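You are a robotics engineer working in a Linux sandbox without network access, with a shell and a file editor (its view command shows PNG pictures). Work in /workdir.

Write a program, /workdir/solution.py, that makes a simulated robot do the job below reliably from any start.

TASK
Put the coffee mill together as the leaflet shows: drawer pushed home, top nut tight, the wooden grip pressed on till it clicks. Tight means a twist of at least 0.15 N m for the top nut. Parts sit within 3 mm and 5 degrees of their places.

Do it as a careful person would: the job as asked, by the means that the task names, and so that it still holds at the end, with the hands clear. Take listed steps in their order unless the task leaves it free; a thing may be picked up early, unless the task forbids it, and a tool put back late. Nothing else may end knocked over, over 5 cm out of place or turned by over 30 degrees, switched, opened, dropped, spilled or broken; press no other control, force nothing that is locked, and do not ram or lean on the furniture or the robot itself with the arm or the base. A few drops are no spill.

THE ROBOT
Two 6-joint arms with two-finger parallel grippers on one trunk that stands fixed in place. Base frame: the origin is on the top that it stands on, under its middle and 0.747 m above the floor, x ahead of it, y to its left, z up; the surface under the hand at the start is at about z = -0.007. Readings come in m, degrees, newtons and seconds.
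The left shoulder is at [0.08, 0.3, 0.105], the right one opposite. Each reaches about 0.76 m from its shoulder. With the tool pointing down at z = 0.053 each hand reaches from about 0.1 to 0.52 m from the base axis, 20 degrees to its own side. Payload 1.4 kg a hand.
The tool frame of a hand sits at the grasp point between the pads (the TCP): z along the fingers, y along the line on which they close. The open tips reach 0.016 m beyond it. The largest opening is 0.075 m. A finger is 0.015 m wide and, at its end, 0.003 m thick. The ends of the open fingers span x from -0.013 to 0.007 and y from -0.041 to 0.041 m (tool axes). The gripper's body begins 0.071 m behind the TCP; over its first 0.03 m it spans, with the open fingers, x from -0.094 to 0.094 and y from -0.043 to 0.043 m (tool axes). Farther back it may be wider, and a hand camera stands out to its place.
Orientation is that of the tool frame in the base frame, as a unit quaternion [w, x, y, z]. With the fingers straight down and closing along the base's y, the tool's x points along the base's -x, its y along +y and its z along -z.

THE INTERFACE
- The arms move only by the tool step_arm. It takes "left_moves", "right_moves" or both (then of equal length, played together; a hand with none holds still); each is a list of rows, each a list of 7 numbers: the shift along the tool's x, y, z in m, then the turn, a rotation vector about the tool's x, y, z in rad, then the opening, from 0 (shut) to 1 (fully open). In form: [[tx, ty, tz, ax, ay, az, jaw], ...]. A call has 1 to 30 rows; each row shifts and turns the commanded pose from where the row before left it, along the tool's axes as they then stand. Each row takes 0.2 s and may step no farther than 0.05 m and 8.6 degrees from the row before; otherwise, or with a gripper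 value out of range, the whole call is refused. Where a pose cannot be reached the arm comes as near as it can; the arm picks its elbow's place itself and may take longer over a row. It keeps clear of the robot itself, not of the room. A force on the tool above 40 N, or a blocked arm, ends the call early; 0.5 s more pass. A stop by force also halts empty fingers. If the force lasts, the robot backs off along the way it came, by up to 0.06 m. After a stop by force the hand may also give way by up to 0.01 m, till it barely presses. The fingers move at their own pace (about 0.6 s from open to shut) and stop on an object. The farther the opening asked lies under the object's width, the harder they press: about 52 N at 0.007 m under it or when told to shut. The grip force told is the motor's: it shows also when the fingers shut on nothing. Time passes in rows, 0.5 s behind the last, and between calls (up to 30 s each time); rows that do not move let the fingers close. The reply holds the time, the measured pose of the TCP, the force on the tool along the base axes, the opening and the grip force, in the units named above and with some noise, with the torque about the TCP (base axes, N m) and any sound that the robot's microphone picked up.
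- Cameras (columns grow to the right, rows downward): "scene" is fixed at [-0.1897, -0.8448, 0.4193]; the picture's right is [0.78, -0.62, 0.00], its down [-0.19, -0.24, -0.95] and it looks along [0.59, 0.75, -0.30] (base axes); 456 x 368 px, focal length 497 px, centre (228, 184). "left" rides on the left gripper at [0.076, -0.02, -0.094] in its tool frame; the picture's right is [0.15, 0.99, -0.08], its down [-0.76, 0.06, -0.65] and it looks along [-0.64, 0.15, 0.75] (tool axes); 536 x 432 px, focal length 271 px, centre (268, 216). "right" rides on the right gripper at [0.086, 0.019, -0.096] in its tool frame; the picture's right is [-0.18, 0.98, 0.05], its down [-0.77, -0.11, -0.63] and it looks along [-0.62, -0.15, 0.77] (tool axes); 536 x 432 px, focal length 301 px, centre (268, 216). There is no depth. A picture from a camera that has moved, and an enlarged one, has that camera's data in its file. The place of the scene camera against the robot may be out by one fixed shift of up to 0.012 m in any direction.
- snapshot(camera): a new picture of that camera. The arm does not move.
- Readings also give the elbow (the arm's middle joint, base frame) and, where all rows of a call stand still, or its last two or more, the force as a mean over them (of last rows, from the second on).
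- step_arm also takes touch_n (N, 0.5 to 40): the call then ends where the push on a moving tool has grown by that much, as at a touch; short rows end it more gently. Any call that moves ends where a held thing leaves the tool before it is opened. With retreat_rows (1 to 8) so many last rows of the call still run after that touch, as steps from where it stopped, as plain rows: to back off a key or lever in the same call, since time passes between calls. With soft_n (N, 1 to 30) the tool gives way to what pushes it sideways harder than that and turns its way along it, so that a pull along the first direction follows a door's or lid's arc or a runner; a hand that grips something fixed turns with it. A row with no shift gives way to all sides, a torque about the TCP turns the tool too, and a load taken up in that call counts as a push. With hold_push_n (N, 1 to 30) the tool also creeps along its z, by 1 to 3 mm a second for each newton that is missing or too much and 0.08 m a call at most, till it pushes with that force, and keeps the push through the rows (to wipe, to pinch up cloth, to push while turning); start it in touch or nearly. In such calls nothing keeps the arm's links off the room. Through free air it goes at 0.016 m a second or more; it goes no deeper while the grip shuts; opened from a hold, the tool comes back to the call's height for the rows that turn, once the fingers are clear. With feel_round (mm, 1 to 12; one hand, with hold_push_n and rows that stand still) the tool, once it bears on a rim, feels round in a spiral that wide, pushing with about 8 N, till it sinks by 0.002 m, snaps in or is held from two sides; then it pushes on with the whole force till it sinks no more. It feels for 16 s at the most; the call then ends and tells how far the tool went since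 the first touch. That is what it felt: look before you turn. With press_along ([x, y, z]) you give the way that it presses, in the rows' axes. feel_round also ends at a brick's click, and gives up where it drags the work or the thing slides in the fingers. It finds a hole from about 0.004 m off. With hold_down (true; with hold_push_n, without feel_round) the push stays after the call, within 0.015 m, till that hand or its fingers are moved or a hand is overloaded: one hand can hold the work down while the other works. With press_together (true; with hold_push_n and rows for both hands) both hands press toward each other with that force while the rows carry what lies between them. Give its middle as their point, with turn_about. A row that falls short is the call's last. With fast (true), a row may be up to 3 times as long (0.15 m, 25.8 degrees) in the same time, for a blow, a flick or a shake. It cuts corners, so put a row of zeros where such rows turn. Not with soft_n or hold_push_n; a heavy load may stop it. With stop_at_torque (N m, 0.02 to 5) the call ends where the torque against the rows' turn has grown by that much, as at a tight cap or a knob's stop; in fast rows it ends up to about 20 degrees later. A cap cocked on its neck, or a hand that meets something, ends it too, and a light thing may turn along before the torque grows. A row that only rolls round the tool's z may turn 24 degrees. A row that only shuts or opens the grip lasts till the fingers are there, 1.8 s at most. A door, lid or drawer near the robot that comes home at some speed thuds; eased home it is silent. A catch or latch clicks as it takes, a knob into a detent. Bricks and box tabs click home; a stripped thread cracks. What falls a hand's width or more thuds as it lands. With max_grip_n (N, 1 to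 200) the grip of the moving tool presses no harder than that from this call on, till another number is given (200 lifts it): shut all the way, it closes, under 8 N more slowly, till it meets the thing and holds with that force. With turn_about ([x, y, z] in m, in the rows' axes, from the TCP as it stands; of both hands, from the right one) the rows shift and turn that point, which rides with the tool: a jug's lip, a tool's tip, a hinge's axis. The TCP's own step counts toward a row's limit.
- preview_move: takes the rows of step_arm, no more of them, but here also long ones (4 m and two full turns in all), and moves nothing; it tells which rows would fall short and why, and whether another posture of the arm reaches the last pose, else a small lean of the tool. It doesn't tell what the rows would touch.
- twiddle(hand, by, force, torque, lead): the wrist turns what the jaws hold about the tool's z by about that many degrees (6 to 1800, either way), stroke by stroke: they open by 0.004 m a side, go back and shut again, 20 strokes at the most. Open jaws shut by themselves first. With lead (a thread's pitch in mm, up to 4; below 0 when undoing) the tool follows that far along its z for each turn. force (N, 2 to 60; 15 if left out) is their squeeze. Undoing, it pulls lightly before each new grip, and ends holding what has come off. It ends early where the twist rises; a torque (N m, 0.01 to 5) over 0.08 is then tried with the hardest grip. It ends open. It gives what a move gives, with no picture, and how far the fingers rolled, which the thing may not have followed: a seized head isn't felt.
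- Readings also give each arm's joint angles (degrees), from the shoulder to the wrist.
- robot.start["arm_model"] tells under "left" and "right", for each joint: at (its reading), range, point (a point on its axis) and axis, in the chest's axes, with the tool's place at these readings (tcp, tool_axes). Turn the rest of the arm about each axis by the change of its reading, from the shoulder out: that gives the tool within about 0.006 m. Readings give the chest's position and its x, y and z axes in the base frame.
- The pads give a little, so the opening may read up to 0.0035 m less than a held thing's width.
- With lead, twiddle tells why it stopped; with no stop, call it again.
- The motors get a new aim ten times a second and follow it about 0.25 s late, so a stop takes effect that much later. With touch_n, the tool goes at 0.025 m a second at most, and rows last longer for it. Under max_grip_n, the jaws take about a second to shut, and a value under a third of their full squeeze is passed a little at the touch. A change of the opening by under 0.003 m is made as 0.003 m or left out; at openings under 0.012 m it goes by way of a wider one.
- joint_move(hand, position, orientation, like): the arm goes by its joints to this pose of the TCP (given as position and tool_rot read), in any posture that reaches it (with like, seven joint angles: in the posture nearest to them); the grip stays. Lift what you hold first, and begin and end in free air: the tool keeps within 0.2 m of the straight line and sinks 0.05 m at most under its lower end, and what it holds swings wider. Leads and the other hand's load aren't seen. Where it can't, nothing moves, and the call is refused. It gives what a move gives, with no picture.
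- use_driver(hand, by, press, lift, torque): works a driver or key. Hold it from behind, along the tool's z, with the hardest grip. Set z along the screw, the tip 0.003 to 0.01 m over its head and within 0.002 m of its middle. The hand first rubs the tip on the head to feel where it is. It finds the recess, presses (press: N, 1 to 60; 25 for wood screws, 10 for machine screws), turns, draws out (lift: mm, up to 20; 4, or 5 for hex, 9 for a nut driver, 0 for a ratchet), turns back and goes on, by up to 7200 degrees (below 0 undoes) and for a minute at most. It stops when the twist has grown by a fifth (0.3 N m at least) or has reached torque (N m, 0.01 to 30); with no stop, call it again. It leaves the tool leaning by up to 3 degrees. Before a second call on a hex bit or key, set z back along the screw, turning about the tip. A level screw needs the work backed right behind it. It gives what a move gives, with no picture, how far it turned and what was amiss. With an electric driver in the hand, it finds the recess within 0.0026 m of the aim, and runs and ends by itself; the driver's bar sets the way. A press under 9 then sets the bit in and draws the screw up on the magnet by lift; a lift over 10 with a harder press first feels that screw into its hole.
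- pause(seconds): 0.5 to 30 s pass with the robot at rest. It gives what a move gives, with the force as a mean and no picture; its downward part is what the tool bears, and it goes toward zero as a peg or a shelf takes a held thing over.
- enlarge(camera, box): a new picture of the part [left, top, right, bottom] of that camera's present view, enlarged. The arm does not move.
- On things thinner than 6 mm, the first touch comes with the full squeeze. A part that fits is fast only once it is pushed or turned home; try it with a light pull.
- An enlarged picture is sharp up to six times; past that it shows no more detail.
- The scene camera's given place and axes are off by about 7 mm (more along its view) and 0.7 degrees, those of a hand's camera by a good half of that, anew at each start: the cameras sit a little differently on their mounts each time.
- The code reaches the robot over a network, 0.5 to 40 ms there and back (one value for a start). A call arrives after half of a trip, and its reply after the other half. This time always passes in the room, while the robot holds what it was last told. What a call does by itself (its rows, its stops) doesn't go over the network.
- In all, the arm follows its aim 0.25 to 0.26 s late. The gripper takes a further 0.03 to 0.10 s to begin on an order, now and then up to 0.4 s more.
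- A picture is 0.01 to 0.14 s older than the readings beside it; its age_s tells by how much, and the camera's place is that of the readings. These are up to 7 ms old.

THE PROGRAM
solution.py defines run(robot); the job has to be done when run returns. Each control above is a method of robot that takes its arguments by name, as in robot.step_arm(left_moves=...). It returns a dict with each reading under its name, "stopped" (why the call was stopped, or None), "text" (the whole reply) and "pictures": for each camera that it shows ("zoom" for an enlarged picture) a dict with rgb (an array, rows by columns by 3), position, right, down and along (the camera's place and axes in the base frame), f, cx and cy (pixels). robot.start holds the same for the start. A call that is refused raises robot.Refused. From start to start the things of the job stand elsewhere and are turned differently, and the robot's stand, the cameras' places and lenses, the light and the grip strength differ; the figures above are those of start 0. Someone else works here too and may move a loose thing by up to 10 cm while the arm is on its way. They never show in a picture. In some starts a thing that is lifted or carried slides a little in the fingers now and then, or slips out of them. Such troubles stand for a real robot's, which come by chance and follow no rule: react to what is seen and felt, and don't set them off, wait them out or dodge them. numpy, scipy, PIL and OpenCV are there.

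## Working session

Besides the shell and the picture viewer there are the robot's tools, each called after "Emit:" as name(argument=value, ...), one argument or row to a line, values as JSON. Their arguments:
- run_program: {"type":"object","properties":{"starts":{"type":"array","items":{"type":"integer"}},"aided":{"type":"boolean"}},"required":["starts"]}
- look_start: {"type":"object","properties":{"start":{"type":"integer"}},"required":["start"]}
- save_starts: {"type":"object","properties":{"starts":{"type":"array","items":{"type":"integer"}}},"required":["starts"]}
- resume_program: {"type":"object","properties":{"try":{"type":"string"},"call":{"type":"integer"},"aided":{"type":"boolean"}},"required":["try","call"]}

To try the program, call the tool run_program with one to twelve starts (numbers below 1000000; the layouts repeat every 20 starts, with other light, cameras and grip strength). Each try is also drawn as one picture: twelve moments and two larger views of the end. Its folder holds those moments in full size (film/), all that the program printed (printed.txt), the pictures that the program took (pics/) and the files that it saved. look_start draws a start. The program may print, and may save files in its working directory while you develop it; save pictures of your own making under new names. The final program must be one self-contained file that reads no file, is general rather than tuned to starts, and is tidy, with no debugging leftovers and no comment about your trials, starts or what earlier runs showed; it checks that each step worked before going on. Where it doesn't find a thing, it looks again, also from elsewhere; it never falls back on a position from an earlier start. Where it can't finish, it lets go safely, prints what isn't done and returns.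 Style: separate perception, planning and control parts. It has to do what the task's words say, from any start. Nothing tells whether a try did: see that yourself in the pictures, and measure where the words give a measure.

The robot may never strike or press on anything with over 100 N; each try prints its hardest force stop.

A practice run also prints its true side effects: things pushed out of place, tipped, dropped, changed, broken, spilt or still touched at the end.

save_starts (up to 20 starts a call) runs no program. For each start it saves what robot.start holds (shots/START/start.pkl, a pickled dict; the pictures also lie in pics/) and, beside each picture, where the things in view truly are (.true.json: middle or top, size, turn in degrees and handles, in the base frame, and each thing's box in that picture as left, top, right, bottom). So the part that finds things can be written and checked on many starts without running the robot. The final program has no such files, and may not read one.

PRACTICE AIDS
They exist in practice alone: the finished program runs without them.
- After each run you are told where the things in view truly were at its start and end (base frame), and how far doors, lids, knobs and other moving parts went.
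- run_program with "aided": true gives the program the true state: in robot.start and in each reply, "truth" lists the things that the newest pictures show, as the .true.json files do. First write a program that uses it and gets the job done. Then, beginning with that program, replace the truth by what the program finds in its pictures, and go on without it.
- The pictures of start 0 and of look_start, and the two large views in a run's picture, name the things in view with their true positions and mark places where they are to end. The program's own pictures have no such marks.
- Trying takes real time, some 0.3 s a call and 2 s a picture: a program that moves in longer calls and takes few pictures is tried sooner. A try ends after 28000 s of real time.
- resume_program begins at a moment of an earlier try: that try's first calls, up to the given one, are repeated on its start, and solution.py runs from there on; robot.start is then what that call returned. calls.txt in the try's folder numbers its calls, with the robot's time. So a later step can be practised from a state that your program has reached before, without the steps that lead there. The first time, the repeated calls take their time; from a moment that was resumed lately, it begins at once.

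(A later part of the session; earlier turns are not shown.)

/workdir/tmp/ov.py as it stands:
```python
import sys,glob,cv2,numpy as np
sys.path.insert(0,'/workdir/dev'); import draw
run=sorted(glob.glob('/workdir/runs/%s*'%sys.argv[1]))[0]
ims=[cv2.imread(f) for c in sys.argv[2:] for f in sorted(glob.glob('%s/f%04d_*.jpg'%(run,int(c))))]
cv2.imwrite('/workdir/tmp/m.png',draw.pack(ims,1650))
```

Emit:
run_program(
  starts=[0,1],
  aided=true,
)

```text
start 0: the program ran to its end; ended at 295 s after 223 calls; force stops 0; side effects: cm drawer is still touched; picture: runs/033_start0/film.png
truly, at the start (base frame, m): mill body middle [0.412, -0.075, 0.045], turned 159.0 degrees; mill drawer middle [0.343, 0.163, 0.01], turned -42.0 degrees; burr shaft middle [0.37, -0.214, 0.069], turned -174.0 degrees; copper hopper middle [0.199, 0.221, 0.024], turned -7.0 degrees; hopper lid middle [0.43, 0.118, 0.004], turned -86.0 degrees; thrust collar middle [0.252, -0.242, -0.002], turned 132.0 degrees; crank middle [0.547, -0.366, 0.007], turned 50.0 degrees; top nut middle [0.186, -0.192, 0.002], turned -6.0 degrees; crank grip middle [0.44, -0.197, 0.005], turned -75.0 degrees; tube cap middle [0.43, 0.337, 0.001], turned -117.0 degrees; tube cap middle [0.35, 0.349, 0.001], turned -94.0 degrees; burr holder middle [0.37, -0.214, 0.005], turned -82.0 degrees; tube cap middle [0.472, 0.397, 0.001], turned -89.0 degrees; tube cap middle [0.358, 0.425, 0.001], turned -103.0 degrees; tube cap middle [0.418, 0.435, 0.001], turned -97.0 degrees; tube cap middle [0.215, 0.449, 0.001], turned -136.0 degrees
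truly, at the end (base frame, m): mill body middle [0.26, -0.039, 0.045], turned -136.0 degrees; mill drawer middle [0.182, 0.044, 0.014], turned -136.0 degrees; burr shaft middle [0.37, -0.214, 0.069], turned -174.0 degrees; ring burr middle [0.362, -0.341, 0.003], turned -30.0 degrees; hopper lid middle [0.43, 0.118, 0.004], turned -86.0 degrees; thrust collar middle [0.252, -0.242, -0.002], turned 132.0 degrees; crank middle [0.547, -0.366, 0.007], turned 50.0 degrees; top nut middle [0.186, -0.192, 0.002], turned -6.0 degrees; crank grip middle [0.44, -0.197, 0.005], turned -75.0 degrees; burr holder middle [0.37, -0.214, 0.005], turned -82.0 degrees; tube cap middle [0.35, 0.349, 0.001], turned -94.0 degrees; tube cap middle [0.43, 0.337, 0.001], turned -117.0 degrees; tube cap middle [0.215, 0.449, 0.001], turned -136.0 degrees; tube cap middle [0.358, 0.425, 0.001], turned -103.0 degrees; tube cap middle [0.418, 0.435, 0.001], turned -97.0 degrees
To put the drawer in: the drawer is stuck.
To put the drawer in: the drawer is stuck.
To put the drawer in: the drawer is stuck.
GAVE UP put the drawer in it didn't work in 3 attempts
223 calls 285s

start 1: the program ran to its end; ended at 303 s after 217 calls; force stops 0; side effects: cm drawer is still touched; cm case is still touched; picture: runs/033_start1/film.png
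truly, at the start (base frame, m): mill body middle [0.352, -0.072, 0.045], turned -78.0 degrees; mill drawer middle [0.251, 0.114, 0.011], turned -87.0 degrees; burr shaft middle [0.389, -0.215, 0.069], turned 3.0 degrees; ring burr middle [0.106, -0.149, 0.004], turned -110.0 degrees; copper hopper middle [0.337, 0.21, 0.024], turned -70.0 degrees; hopper lid middle [0.413, 0.081, 0.005], turned 14.0 degrees; thrust collar middle [0.005, -0.119, -0.001], turned -20.0 degrees; crank middle [0.236, -0.159, 0.007], turned -72.0 degrees; top nut middle [0.186, -0.22, 0.003], turned 55.0 degrees; crank grip middle [0.185, 0.004, 0.006], turned 96.0 degrees; tube cap middle [0.388, 0.284, 0.002], turned -71.0 degrees; tube cap middle [0.33, 0.313, 0.002], turned -128.0 degrees; tube cap middle [0.467, 0.314, 0.002], turned -84.0 degrees; burr holder middle [0.389, -0.215, 0.006], turned -116.0 degrees; tube cap middle [0.391, 0.402, 0.002], turned -96.0 degrees; tube cap middle [0.323, 0.422, 0.002], turned -99.0 degrees
truly, at the end (base frame, m): mill body middle [0.277, -0.021, 0.045], turned -120.0 degrees; mill drawer middle [0.235, 0.002, 0.024], turned -120.0 degrees; burr shaft middle [0.389, -0.215, 0.069], turned 3.0 degrees; ring burr middle [0.106, -0.149, 0.004], turned -110.0 degrees; copper hopper middle [0.337, 0.21, 0.024], turned -70.0 degrees; hopper lid middle [0.413, 0.081, 0.005], turned 14.0 degrees; thrust collar middle [0.005, -0.119, -0.001], turned -20.0 degrees; crank middle [0.236, -0.159, 0.007], turned -72.0 degrees; burr holder middle [0.389, -0.215, 0.006], turned -116.0 degrees; tube cap middle [0.33, 0.313, 0.002], turned -128.0 degrees; tube cap middle [0.388, 0.284, 0.002], turned -71.0 degrees; tube cap middle [0.227, 0.343, 0.002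], turned -107.0 degrees; leaflet middle [0.56, -0.083, 0.123], turned -96.0 degrees; tube cap middle [0.467, 0.314, 0.002], turned -84.0 degrees; tube cap middle [0.205, 0.427, 0.002], turned -52.0 degrees; tube cap middle [0.323, 0.422, 0.002], turned -99.0 degrees
To put the drawer in: the drawer isn't where it was.
To put the drawer in: the drawer is stuck.
To put the drawer in: the drawer is stuck.
GAVE UP put the drawer in it didn't work in 3 attempts
217 calls 284s
```

```bash
cd /workdir && sed -i 's#runs/\$1\* #runs/${1/_/_start}* #' lg && sed -i "s#%sys.argv\[1\])#%sys.argv[1].replace('_','_start'))#" tmp/ov.py && ./lg 033_0 70 'candidate|trim|l at|r at' | head -70 | cut -c1-190
```

```text
70 bundle 1302 px .27 noise [.1 0 0 0 .1 0]
70 search mill .77 [409.3 -74.2 50.5]
70 search hopper .59 [198.4 223. 28.]
70 search lid .78 [429.3 118.1 9.7]
70 search drawer .69 [342.6 164. 16.4]
70 search crank .72 [541.5 -366.1 13.5]
70 search collar .70 [247.4 -239.5 3.]
70 search holder .89 [365.8 -211.9 11.2]
70 search grip .89 [436.9 -196.7 11.1]
70 search nut .86 [183.1 -189.6 8.5]
70 search ring .65 [230.8 -11.4 9.9]
70 level [-1.5 -.1 -.2 0] scale 1.0054
70 MARK put the drawer in
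70 site [255. -30 0] -135.00 cost 3.71 inf ['ring']
70 viewpoint -12.90
71 l at [480.4 -27. 222.8] miss [-.2 .5 2.3] dq [.1 0 -.4 .3 .2 .1] F [-5.5 1.1 -1.2] gap .0
72 fit f0072_1_mill mill .68 | [.4 -.2 1. 0 0 .1]
72 take ring right 1.18 [57.1 14.4 110.6 47.6 -19.3 -66.2 -10.3 5.3 114.8 54. -18.6 -69.1 -10.3 7.4 119.6 47. -18.6 -69.1]
74 r at [232.6 -15.3 58.3] miss [0 -1.5 -2.8] dq [0 .4 .2 0 .3 0] F [.4 0 2.2] gap 59.4
75 fit f0075_2_ring ring .72 | [1. 1.4 .5 0 0 1.2]
77 r at [232.3 -12.7 34.1] miss [-1.3 -.3 -.5] dq [0 .4 -.5 .7 -.3 .1] F [-.3 .1 2.3] gap 59.4
78 fit f0078_3_ring ring .74 | [.4 .1 -.4 0 0 .1]
80 r at [235. -11.3 30.9] miss [.1 -.1 0] dq [0 0 0 0 0 0] F [-1.2 -1.4 .9] gap 40.7
80 gap 40.70 41.42
81 r at [235. -10.7 59.2] miss [0 .6 -1.9] dq [.1 .3 .1 -.3 0 0] F [-.6 -.4 -4.6] gap 40.7
82 fit f0082_4_ring ring .68 | [.4 .2 .3 .4 -.1 -.3]
83 r at [356.4 -343.6 59.4] miss [-1.9 -1.4 -1.1] dq [-.2 .1 .1 .2 .3 .1] F [.1 1.7 1.] gap 40.7
85 fit f0085_5_ring ring .64 | [-.4 -.4 .4 -.3 0 .3] [0 1. .7 .1 0 0]
86 r at [357. -341.3 37.8] miss [-1.7 .6 -1.3] dq [0 .3 -.1 .4 -.2 0] F [-.1 -1. 1.3] gap 40.7
87 r at [356.9 -341.5 29.8] miss [-1.8 .4 2.7] dq [0 -.1 -.6 1.3 0 0] F [.7 -.4 5.4] gap 40.7
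88 r at [357.3 -341.3 30.3] miss [.4 .1 .5] dq [0 -.1 -.1 0 0 .1] F [-.8 -1.5 2.2] gap 40.7
89 r at [357.3 -341.5 30.3] miss [-.1 -.2 0] dq [-.1 0 0 0 0 0] F [-1.8 .4 -.6] gap 54.7
90 r at [358.4 -342. 57.8] miss [1.2 -.4 -2.7] dq [0 .2 .4 -.9 0 0] F [-.7 0 -3.6] gap 54.7
92 fit f0092_6_ring ring .69 | [-1.2 0 .8 0 0 -.6] [.2 1.4 .7 0 .1 -.1]
92 site [255. -30 0] -135.00 cost 2.51 inf []
92 viewpoint -.45
93 l at [335.2 88.9 146.5] miss [1. -.2 -1.8] dq [0 .2 .2 -.4 .2 -.7] F [5.3 -.1 -1.6] gap .0
93 take mill right .50 [33.3 28.4 73.7 63.8 -1.9 -4.8 54.1 11. 90.7 69.2 -12.4 -49.7 54.2 11.1 96.4 63.5 -12.4 -49.7]
94 r at [408.7 -74. 139.2] miss [.4 1.1 -1.2] dq [.2 -.2 .6 -.7 0 -.8] F [-6.6 -5.9 -3.6] gap 74.7
95 fit f0095_7_mill mill .76 | [-.1 .1 -.4 0 0 -.4]
97 r at [407.2 -74.4 110.4] miss [-1. .5 -2.7] dq [.1 .8 -.6 .7 -.2 0] F [6.2 5.2 1.9] gap 74.7
99 fit f0099_8_mill mill .73 | [.7 0 .3 0 0 .4] [.6 -1.4 .5 0 -.4 0]
106 r at [409.3 -74.8 109.3] miss [0 .1 -.2] dq [0 0 0 0 0 .1] F [-2.6 -1.2 .5] gap 59.0
106 gap 59.00 58.92
107 r at [411.1 -73.6 142.2] miss [1.8 1.2 1.8] dq [0 -.2 -.1 -.5 0 0] F [-7.2 -5.1 -9.9] gap 59.0
108 fit f0108_9_mill mill .73 | [-.3 -.6 -.2 .1 -.2 -.1]
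109 r at [253.8 -29.4 132.7] miss [-1.2 1.8 -.8] dq [.1 .3 -.1 0 -.5 .1] F [3.5 5.8 -2.5] gap 59.0
111 fit f0111_10_mill mill .76 | [0 .1 0 .2 0 0] [1.2 .4 1.1 -.1 -.2 -.1]
112 r at [255.2 -32.2 116.8] miss [.2 -.9 -.7] dq [0 .1 0 .2 .2 -.2] F [4.1 5.6 -2.9] gap 59.0
113 r at [254.4 -31.2 110] miss [-.5 0 4.5] dq [0 -.1 -.9 1. -.2 .1] F [3.4 3.6 2.] gap 59.0
114 r at [254.3 -30.9 109.8] miss [-.1 .3 -.2] dq [0 .1 0 0 0 0] F [1.4 1.7 -.1] gap 59.0
115 r at [254.6 -31.1 109.7] miss [.3 -.1 -.1] dq [-.1 0 0 0 0 0] F [-1.1 -.8 -.7] gap 73.0
116 r at [255.8 -28.7 133.6] miss [1.2 2.3 .1] dq [.1 .1 -.1 -.5 0 0] F [-2.1 -1.9 -3.3] gap 73.0
118 fit f0118_11_mill mill .70 | [-1. -.9 .9 0 0 -.1] [1.8 .5 .3 -.1 0 -.1]
118 site [253. -30.5 .9] -135.07 cost .00 .00 []
118 viewpoint -6.28
119 r at [188.6 113.2 198.8] miss [.8 1. -1.3] dq [-.1 .4 -.1 -.2 0 -.5] F [2.8 5.8 2.7] gap .0
119 take drawer left 2.41 [-30.4 14.4 110.5 59. 15. 102.5 -11.1 7.7 111.4 64.6 -14.6 -101.5 -11.1 9.8 116.2 57.7 -14.6 -101.5]
121 l at [324.1 145. 65.2] miss [0 1.4 -2.4] dq [0 .6 -.1 .2 -.4 -.1] F [5.1 -1.7 .4] gap 74.5
123 fit f0123_12_drawer drawer .79 | [-1. 1. 1.1 0 0 -.1] [-.5 .4 -.3 -.2 .1 .1]
124 l at [321.2 145.7 37.4] miss [-1.9 1.2 -1.7] dq [0 .3 .1 .3 -.1 0] F [-.2 .1 2.8] gap 74.5
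126 fit f0126_13_drawer drawer .78 | [1.1 -.3 -.2 0 0 .1] [-.2 0 .1 -.2 .1 0]
131 l at [323.9 144.1 35.3] miss [-.2 -.2 -.1] dq [0 0 0 0 0 0] F [-2. .9 .5] gap 57.0
131 gap 57.00 57.11
132 l at [326.8 142. 66.6] miss [2.9 -2.1 -1.] dq [-.1 .6 -.6 -.3 0 0] F [-.5 .1 -3.3] gap 57.0
134 fit f0134_14_drawer drawer .82 | [-1.2 -.7 .4 .1 .2 -.2] [-1.3 -.1 -.4 -.1 .1 -.1]
136 l at [338.2 248.2 62.2] miss [-1.4 1.6 -1.8] dq [0 .3 .1 .3 -.4 -.1] F [4.9 -2.4 0] gap 57.0
138 fit f0138_15_drawer drawer .84 | [0 .1 -.1 0 .1 0] [-.5 -.7 -.9 -.1 .1 .2]
139 l at [337.5 246.6 41.9] miss [-2.1 .2 -1.2] dq [0 .5 -.2 .7 .2 -.1] F [0 1. 2.4] gap 57.0
140 l at [337.3 246.6 36.] miss [-2.3 .2 4.9] dq [0 0 -1.2 2.2 .2 -.1] F [1.3 -.6 8.8] gap 57.0
```

```bash
cd /workdir && ./lg 033_0 160 'candidate|trim' | head -24 | cut -c1-230; ./lg 033_1 100 'candidate|trim|l at|r at|viewp' | grep -B4 -A3 -E "TROUBLE|MOVED" | cut -c1-200 | head -50
```

```text
160 fit f0160_20_drawer drawer .77 | [-.3 -.7 .7 0 -.1 -.5] [-.1 .9 .2 .1 .1 .3]
161 l at [136.3 89.7 88.6] miss [-2.8 5.4 -2.9] dq [0 .2 -.2 1.8 .6 .1] F [2.7 -.9 2.5] gap 56.9
163 fit f0163_21_drawer_mill drawer .80 mill .66 | [-.1 .1 .1 -.2 0 .1] [0 .4 .9 -.3 -.3 .2] [.3 .6 1.3 0 0 .2]
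164 l at [136.9 86.4 47.7] miss [-1.4 3.4 -2.3] dq [-.2 .1 .1 .9 -.1 -.2] F [1.5 1.1 2.] gap 56.9
166 fit f0166_22_drawer_mill drawer .82 mill .68 | [0 .1 0 0 .1 0] [.5 1.5 -.9 0 -.1 .1] [-.6 .7 -2.3 0 0 .1]
167 l at [139.1 82.2 45.5] miss [-.8 1.9 -.9] dq [0 0 0 .5 .1 0] F [-.3 2.2 .1] gap 56.9
169 fit f0169_23_drawer_mill drawer .82 mill .73 | [-.1 0 0 0 0 -.1] [1. 1.6 -.6 0 -.2 .2] [.3 -.1 .8 0 0 0]
170 l at [145.3 78.7 43.2] miss [-.9 2.5 -3.4] dq [-.1 .6 0 .6 -.1 -.5] F [-2.8 3. -.5] gap 56.9
172 l at [151.1 73. 40.9] miss [-5.4 7.9 -5.8] dq [-.3 .2 .1 2.3 .6 -.2] F [-5.2 5.5 -1.8] gap 56.9
174 fit f0174_24_drawer_mill drawer .80 mill .74 | [.1 0 0 0 0 .1] [.8 .8 -.8 0 -.2 .2] [2.5 -.9 -.6 0 0 -.5]
174 out 99.02 86 TRUE drawer c=[-2.1 -112.9 22.] yaw 0 tilt 3 z [1. 43.]
174 TROUBLE the drawer is stuck
174 MARK put the drawer in
175 l at [151.3 73.5 40.4] miss [.2 .6 -.4] dq [.1 0 .1 0 .1 .2] F [-1.8 .6 -1.4] gap 56.9
176 MOVED mill drawer [.178, .046, .015] [.165, .056, .014] -135.00 -135.00
176 l at [139.3 83.1 39.9] miss [-.5 -1.9 -.5] dq [-.3 .7 -.3 -.3 0 0] F [2.9 -4. .6] gap 56.9
177 l at [141.4 79.8 92.3] miss [2.1 -3.4 .8] dq [.2 .3 0 -1. -.1 .1] F [-1.3 -.6 -3.1] gap 56.9
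178 r at [150.4 -139.7 147.] miss [.1 .2 0] dq [0 .1 0 0 0 -.1] F [.6 -1. -2.1] gap .0
178 viewpoint -4.29
179 r at [149.3 -139. 146.9] miss [-.4 0 -.3] dq [0 -.1 .1 -.1 -.1 -.1] F [0 .7 -2.1] gap .0
181 fit f0181_25_mill mill .65 | [.5 -.2 1.5 0 0 -.4] [1.1 -.7 .3 -.1 0 -.1]
182 l at [140.5 80.4 91.4] miss [0 -2.4 1.2] dq [.3 .5 -.5 0 .5 -.3] F [1.2 1. -3.7] gap 56.9
184 fit f0184_26_drawer_mill drawer .79 mill .65 | [-.1 .1 .1 0 0 .1] [-.8 .9 -.7 -.2 0 .1] [-.6 .9 -.7 0 0 -.2]
185 l at [141.3 87.1 47.3] miss [-.2 2.8 -1.4] dq [.2 .1 -.1 .8 .1 -.2] F [-1.1 -1.4 3.6] gap 56.9
164 fit f0164_19_drawer_mill drawer .77 mill .63 | [.3 -.1 -.2 -.3 -.1 .1] [.6 .9 -.3 0 -.2 0] [-.4 -1.2 -.8 0 0 .1]
165 l at [147.6 63.1 48.3] miss [-.7 2.1 .1] dq [0 -.3 .1 .5 .1 .1] F [-1.2 .8 -.7] gap 56.1
168 fit f0168_20_drawer_mill drawer .79 mill .69 | [0 0 0 0 0 0] [.2 1.1 -.4 .1 -.2 -.1] [-.4 0 .2 0 0 -.1]
169 l at [153.8 60.2 48.6] miss [-1.2 1. -.9] dq [-.2 .3 -.2 .5 -.1 -.5] F [-1. -1.7 -.5] gap 56.1
181 MOVED mill drawer [.174, .039, .024] [.188, .031, .025] -121.00 -120.00
181 l at [167.8 50.1 50.1] miss [.8 0 1.5] dq [.2 -.4 0 0 .1 .2] F [-2.8 3. -1.5] gap 56.1
183 fit f0183_21_drawer_mill drawer .71 mill .70 | [.1 .1 -.1 -.4 -.2 -.3] [1. 3. -1.5 0 -.2 .1] [-.7 1. -.2 0 0 .1]
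183 out 83.84 86 TRUE drawer c=[.6 -98. 31.] yaw 0 tilt 0 z [13. 49.]
184 MOVED mill drawer [.188, .031, .025] [.207, .02, .024] -120.00 -120.00
184 l at [187.4 38.8 49.6] miss [-1.2 .5 1.] dq [-.1 -.5 .3 0 .1 0] F [-2.4 3.7 -2.1] gap 56.1
186 fit f0186_22_drawer_mill drawer .70 mill .77 | [-.1 0 0 .3 .7 -.1] [1.4 2.8 -1.6 .1 0 0] [.8 .4 0 0 0 -.2]
186 out 62.12 60 TRUE drawer c=[.6 -76.1 30] yaw 0 tilt 1 z [12. 48.]
187 MOVED mill drawer [.207, .02, .024] [.234, .004, .024] -120.00 -120.00
187 l at [215. 22.7 50.3] miss [-5.5 1.6 1.8] dq [-.4 -.7 -.1 1.3 .6 -.2] F [-7.3 7.2 1.4] gap 56.1
189 fit f0189_23_drawer_mill drawer .71 mill .65 | [-.2 0 .1 .3 0 -.1] [1.9 2.5 -1.3 0 .1 -.1] [1.6 -2. 0 0 0 0]
189 out 32.70 24.00 TRUE drawer c=[-.3 -46.6 30] yaw 0 tilt 1 z [12. 49.]
189 TROUBLE the drawer is stuck
189 MARK put the drawer in
190 l at [214.9 23.3 50.3] miss [-.1 .6 0] dq [0 -.1 .1 .1 0 .1] F [-1. 2.8 -1.7] gap 56.1
191 MOVED mill drawer [.234, .004, .024] [.162, .044, .024] -120.00 -121.00
191 l at [144.3 63.3 50] miss [-.6 0 -.3] dq [-.1 0 0 -.1 .2 .6] F [1.1 -3.8 .2] gap 56.1
192 l at [144.6 59.9 93.5] miss [.4 -3.4 1.5] dq [-.1 .2 -.3 -.5 -.1 -.2] F [-.8 -.4 -3.4] gap 56.1
193 r at [154.1 -161.2 217.6] miss [-.7 1.1 -.9] dq [.3 .4 0 0 0 0] F [2. .2 -.5] gap .0
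--
201 fit f0201_26_drawer_mill drawer .80 mill .62 | [.1 0 -.1 -.1 -.1 0] [1. 1.4 .7 .3 -.4 .1] [.9 1.3 -1.3 0 0 -.3]
202 l at [147.8 60.2 48.3] miss [-2.3 .5 -.2] dq [-.4 0 -.1 .4 0 -.4] F [-1. 2.5 -.5] gap 56.1
205 fit f0205_27_drawer_mill drawer .77 mill .66 | [.3 -.1 -.1 0 -.1 0] [.1 .8 .8 .3 -.3 .2] [-1.2 -.9 .4 0 0 -.2]
206 l at [153.8 57.3 48.5] miss [-1.6 .5 -.9] dq [-.3 .2 -.1 .4 -.1 -.5] F [-1.6 .3 -1.3] gap 56.1
209 MOVED mill drawer [.175, .037, .024] [.187, .031, .024] -120.00 -120.00
209 l at [166.7 49.8 49.3] miss [-1.1 1.2 .6] dq [0 -.3 .1 .4 .2 0] F [-2.5 4.8 -1.2] gap 56.1
211 fit f0211_28_drawer_mill drawer .75 mill .75 | [-.4 .2 .2 -.1 .2 -.1] [.5 3.1 -.1 .2 -.3 .2] [-.3 1.5 -.2 0 0 .1]
211 out 87.17 86 TRUE drawer c=[-.2 -100.8 30] yaw 0 tilt 1 z [12. 48.]
212 MOVED mill drawer [.187, .031, .024] [.21, .018, .023] -120.00 -120.00
212 l at [190 36.7 48.8] miss [-.3 -.4 .5] dq [.2 -.1 -.1 0 .5 .2] F [-3.2 3.5 -1.8] gap 56.1
214 fit f0214_29_drawer_mill drawer .69 mill .74 | [.3 -.2 -.3 .1 .4 -.3] [1. 3.2 -.6 .2 -.2 .1] [.5 -.2 -.1 0 0 -.1]
214 out 60.56 60 TRUE drawer c=[-.4 -74.4 29.] yaw 0 tilt 1 z [11. 47.]
215 MOVED mill drawer [.21, .018, .023] [.235, .002, .024] -120.00 -120.00
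215 l at [216.3 21.2 50] miss [-5.2 1.7 1.5] dq [-.4 -.6 -.1 1.4 .6 -.1] F [-6.2 6.6 1.1] gap 56.1
217 fit f0217_30_drawer_mill drawer .72 mill .66 | [-.2 0 .1 .3 0 -.1] [1.8 3. -.5 .2 -.1 .1] [1.9 -1.9 0 0 0 0]
217 out 32.73 24.00 TRUE drawer c=[1.1 -46.9 30] yaw 0 tilt 1 z [12. 48.]
217 TROUBLE the drawer is stuck
```

```bash
cd /workdir && wc -l src/* dev/*.py && cat src/64_handling.py
```

```text
    20 src/00_head.py
   164 src/10_geometry.py
   190 src/20_solids.py
    46 src/21_shapes.py
    14 src/22_gripper.py
   231 src/30_calibration.py
   232 src/32_fit.py
   110 src/34_search.py
    88 src/36_room.py
   140 src/40_scene.py
    71 src/42_tracking.py
   219 src/48_grasps.py
   377 src/50_planning.py
   285 src/60_control.py
   207 src/64_handling.py
   329 src/70_job.py
    35 dev/aid.py
    67 dev/ba0.py
    29 dev/draw.py
    42 dev/ex1.py
    63 dev/ex2.py
    37 dev/ex3.py
    30 dev/ex4.py
    26 dev/ex5.py
    16 dev/ex6.py
    64 dev/harness.py
    43 dev/kin.py
  2764 dev/lib.py
    19 dev/logs.py
    18 dev/t.py
  5976 total
# ---------------------------------------------------------------------------
# Control: looking for parts, taking them and letting them go
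# ---------------------------------------------------------------------------

SURVEY = np.array([
    [0, 0, 80, 75, 0, 0], [40, -25, 100, 80, 15, 80], [35, -25, 110, 80, -50, 100], [5, -10, 105, 75, -40, 105],
    [5, -30, 115, 75, -60, 100], [-50, -20, 65, 80, -30, 105], [-65, -20, 110, 75, -60, 75], [-25, -10, 95, 45, 0, 0],
    [60, -15, 95, 75, 10, -65], [50, -20, 75, 80, -5, -105], [45, -35, 110, 75, -5, -110], [55, -30, 105, 80, 20, -90],
    [40, -10, 95, 75, 40, -95], [50, 15, 70, 75, 45, -105], [40, -5, 45, 75, 60, -105], [-5, 10, 75, 80, 50, -100],
    [-5, -15, 90, 80, 60, -100], [-20, -35, 110, 75, 50, -100], [-25, -25, 100, 80, 15, -105],
    [15, -35, 120, 80, 30, -105], [50, -35, 125, 65, 60, -90], [45, 0, 100, 40, 50, -100]]) * DEG
PARKED = np.array([5, -25, 90, 78, 0, 0]) * DEG


def mirrored(arm, q):
    """The left arm's joint angles, or their mirror image for the right arm."""
    sign = SIDES[arm.side]
    return q * [sign, 1, 1, 1, sign, sign]


class Handler:
    """Moves the arms about the scene, and keeps the scene up to date."""

    def __init__(self, robot):
        self.rig, self.scene = Rig(robot), Scene()
        self.arms, self.parts = self.rig.arms, self.scene.parts
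        self.planner = Planner(self.scene, self.arms)

    # Getting about

    def go(self, arm, q, opening=None):
        """Takes an arm to a posture; the other one makes way if it has to."""
        self.rig.withdraw(arm)
        other = self.planner.other(arm)
        if opening is not None:
            arm.opening = opening
        if apart(cover(arm, q, arm.opening), cover(other, other.q, other.gap)) < 8 * MM:
            self.park(other)
        try:
            route = self.planner.route(arm, q)
        except Trouble:
            self.park(other)
            route = self.planner.route(arm, q, 8 * MM)
        self.rig.travel({arm: route})

    def park(self, arm):
        self.rig.withdraw(arm)
        self.rig.travel({arm: self.planner.route(arm, mirrored(arm, PARKED))})

    def enter(self, arm, way, opening=None):
        """Takes an arm to the beginning of a way in, which it will also leave by."""
        self.go(arm, arm.joints_at(way[0]), opening)
        arm.way = way

    def watch(self, arm, tools, points, elevation=25 * DEG):
        """Takes the other arm clear of this arm's way through some tool poses, to see the points from another side."""
        helper, q = self.planner.other(arm), arm.joints_at(tools)
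        swept = cover(arm, np.vstack([np.linspace(q[0], q[1], 6), q[2:]]), FULL_GAP)
        own = unit((tools[-1] @ arm.calibration.mount)[:3, 3] - tools[-1, :3, 3])
        blockers = [*self.scene.stack, *gripper_bodies(tools[-1], 0.03)]
        self.go(helper, self.planner.viewpoint(helper, points, 0.27, elevation, lambda ways: -4 * (ways @ own) ** 2,
                                               blockers, swept), 0)

    # Looking

    def survey(self):
        """Looks the table over with both hands' cameras, calibrates the arms, and finds the parts and all else."""
        rig, scene = self.rig, self.scene
        views = [rig.look(arm) for arm in self.arms]
        rig.travel({arm: [arm.joints_at(lifted(arm.tool, 0.035) @ turn(1, -4 * DEG))] for arm in self.arms})
        for count, q in enumerate(SURVEY):
            for arm in self.arms:
                arm.opening = FULL_GAP * (count < 2)
            rig.travel({arm: [mirrored(arm, q)] for arm in self.arms})
            views += [rig.look(arm) for arm in self.arms]
        points = calibrate(views)
        scene.lost = set(LOOKS)
        scene.search_lost(EdgeVolume(views, WORK_AREA))
        if len(scene.parts) < 3:
            raise Trouble("the mill's parts aren't on the table")
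        points = apply(scene.level(views, [arm.calibration for arm in self.arms]), points)
        scene.room = Room(views, points, list(self.parts.values()))

    def find_lost(self):
        """Looks for the lost parts: first around where they were, then all over the table."""
        scene, free = self.scene, [arm for arm in self.arms if arm.load is None]
        for arm in self.arms:
            self.park(arm)
        for name in [name for name in LOOKS if name in scene.lost and name in self.parts]:
            spot, views = self.parts[name].middle() * [1, 1, 0.3], []
            for arm in free:
                for way in apply(turn(2, heading(arm.shoulder - spot) + np.array([-1.4, 0, 1.4])), [1, 0, 0]):
                    self.go(arm, self.planner.viewpoint(arm, [spot], 0.33, 55 * DEG, lambda ways: 5 * ways @ way, floor=0.16), 0)
                    views.append(self.rig.look(arm))
                self.park(arm)
            if not refit_fallen(scene, name, views):
                scene.search_lost(EdgeVolume(views, spot[:2] + [[-0.2], [0.2]]), 0.1)
        if scene.lost:
            views = []
            for arm in free:
                postures = mirrored(arm, SURVEY)
                for q in postures[self.planner.clearance(arm, postures, 0) > 25 * MM]:
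                    self.go(arm, q, 0)
                    views.append(self.rig.look(arm))
                self.park(arm)
            scene.search_lost(EdgeVolume(views, WORK_AREA))
        if scene.lost:
            raise Trouble("can't find the " + " and the ".join(sorted(scene.lost)))
        scene.room.admit(self.parts.values())

    def views(self, arm, points):
        """Close pictures of some points from this arm's camera, and from the other one if it sees them."""
        other = self.planner.other(arm)
        views = [self.rig.look(a, points) for a in (arm, other) if a is arm or self.rig.sees(a, points)]
        for view, onlooker in zip(views, (other, arm)):
            view.others = gripper_bodies(onlooker.tool, onlooker.gap)
        return views

    def confirm(self, arm, name):
        """Checks that a part on the table is still where it was, and refines its pose."""
        body = self.parts[name]
        before = body.skin()
        if not refit_standing(self.scene, name, self.views(arm, np.vstack([b.corners() for b in self.scene.group(name)]))):
            raise self.scene.lose(name)
        if norm(body.skin() - before, axis=1).max() > 8 * MM:
            raise Trouble(f"the {name} has shifted")

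    def sight(self, arm, focus=()):
        """Refines how the held part sits in the hand and, with points to focus on there, where the mill is."""
        name = self.scene.name_of(arm.load)
        views = self.views(arm, np.vstack([arm.load.corners(), *focus]))
        seen = refit_held(self.scene, name, apply(arm.tool, PAD), views, len(focus) > 0)
        arm.hold = inverse(arm.tool) @ arm.load.pose
        if not seen:
            raise Trouble(f"the {name} doesn't show in the hand as it should")

    # Taking and letting go

    def take(self, name, transfer):
        rig, arm, body = self.rig, transfer.arm, self.parts[name]
        dbg("take", name, arm.side, transfer.cost, arm.joints_at(np.concatenate([[body.pose], transfer.stations[[0, -1]]]) @ transfer.grasp).ravel() / DEG)  #DBG
        tool = body.pose @ transfer.grasp
        height = hover_height(body, tool)
        self.enter(arm, lifted(tool, np.array([height, 0])), opening_for(transfer.width))
        self.confirm(arm, name)
        tool = lifted(body.pose @ transfer.grasp, height - 5 * MM)
        rig.trim(arm, tool, apply(tool, PAD), spread(2, 4, 2, 2))
        rig.slide(arm, lifted(body.pose @ transfer.grasp, 3 * MM))
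        self.confirm(arm, name)
        self.close_on(arm, name, body.pose @ transfer.grasp, transfer.width)
        arm.weight = WEIGHTS.get(name, 0.0)
        rig.withdraw(arm)
        self.sight(arm)

    def close_on(self, arm, name, tool, width):
        pad = apply(tool, PAD)
        self.rig.trim(arm, tool, pad, spread(1.2, 1.2, 1, 1))
        self.rig.set_gap(arm, 0)
        dbg("gap", arm.gap / MM, width / MM)  #DBG
        if not max(width - 4.5 * MM, 1 * MM) < arm.gap < width + 3 * MM:
            raise Trouble(f"the fingers missed the {name}")
        arm.load, arm.hold = self.parts[name], inverse(arm.tool) @ self.parts[name].pose
        arm.hold[1, 3] -= apply(inverse(arm.tool), pad)[1]

    def fetch(self, name, transfer, focus, elevation=25 * DEG):
        """Brings a part to the first station of its transfer, while the other camera watches some points."""
        arm, body = transfer.arm, self.parts[name]
        self.watch(arm, np.concatenate([[body.pose], transfer.stations]) @ transfer.grasp, focus, elevation)
        if self.rig.sees(self.planner.other(arm), self.parts["mill"].corners()) and arm.load is not self.parts["mill"]:
            self.confirm(self.planner.other(arm), "mill")
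        if arm.load is None:
            self.take(name, transfer)
        self.enter(arm, transfer.stations @ inverse(arm.hold))

    def bring(self, arm, pose, point, tolerance, on_arc=False):
        """Trims the held part to a pose; the tolerance holds at a point (mm) of the part."""
        return self.rig.trim(arm, pose @ inverse(arm.hold), arm.load.at(pose).point(point), tolerance, on_arc=on_arc)

    def release(self, arm):
        arm.weight = 0.0
        self.rig.relax(arm)
        arm.unload()
        self.rig.set_gap(arm, opening_for(arm.gap - 4 * MM))

    def carry(self, name, transfer):
        """Moves a part to another place on the table."""
        arm, body, place = transfer.arm, self.parts[name], transfer.stations[-1]
        self.fetch(name, transfer, body.at(place).corners(), 40 * DEG)
        self.sight(arm)
        self.rig.slide(arm, lifted(place, 9 * MM) @ inverse(arm.hold))
        self.bring(arm, lifted(place, 7 * MM), (0, 0, 0), spread(3, 3, 1.5, 2))
        self.rig.slide(arm, lifted(place, -3 * MM) @ inverse(arm.hold), 3 * MM)
        self.release(arm)
        body.pose = settled(body.at(aligned(body.pose, place[:3, 2])))
        self.rig.withdraw(arm)
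        self.confirm(arm, name)

    def recover(self):
        """Brings the arms back into free air after something went wrong, and notes what they have lost."""
        for arm in self.arms:
            self.rig.relax(arm)
            if arm.load is not None and arm.gap < 1 * MM:
                self.scene.lose(self.scene.name_of(arm.load))
                arm.unload()
            if arm.load is None and arm.gap > arm.opening + 2 * MM:
                self.release(arm)
            self.rig.withdraw(arm)
```

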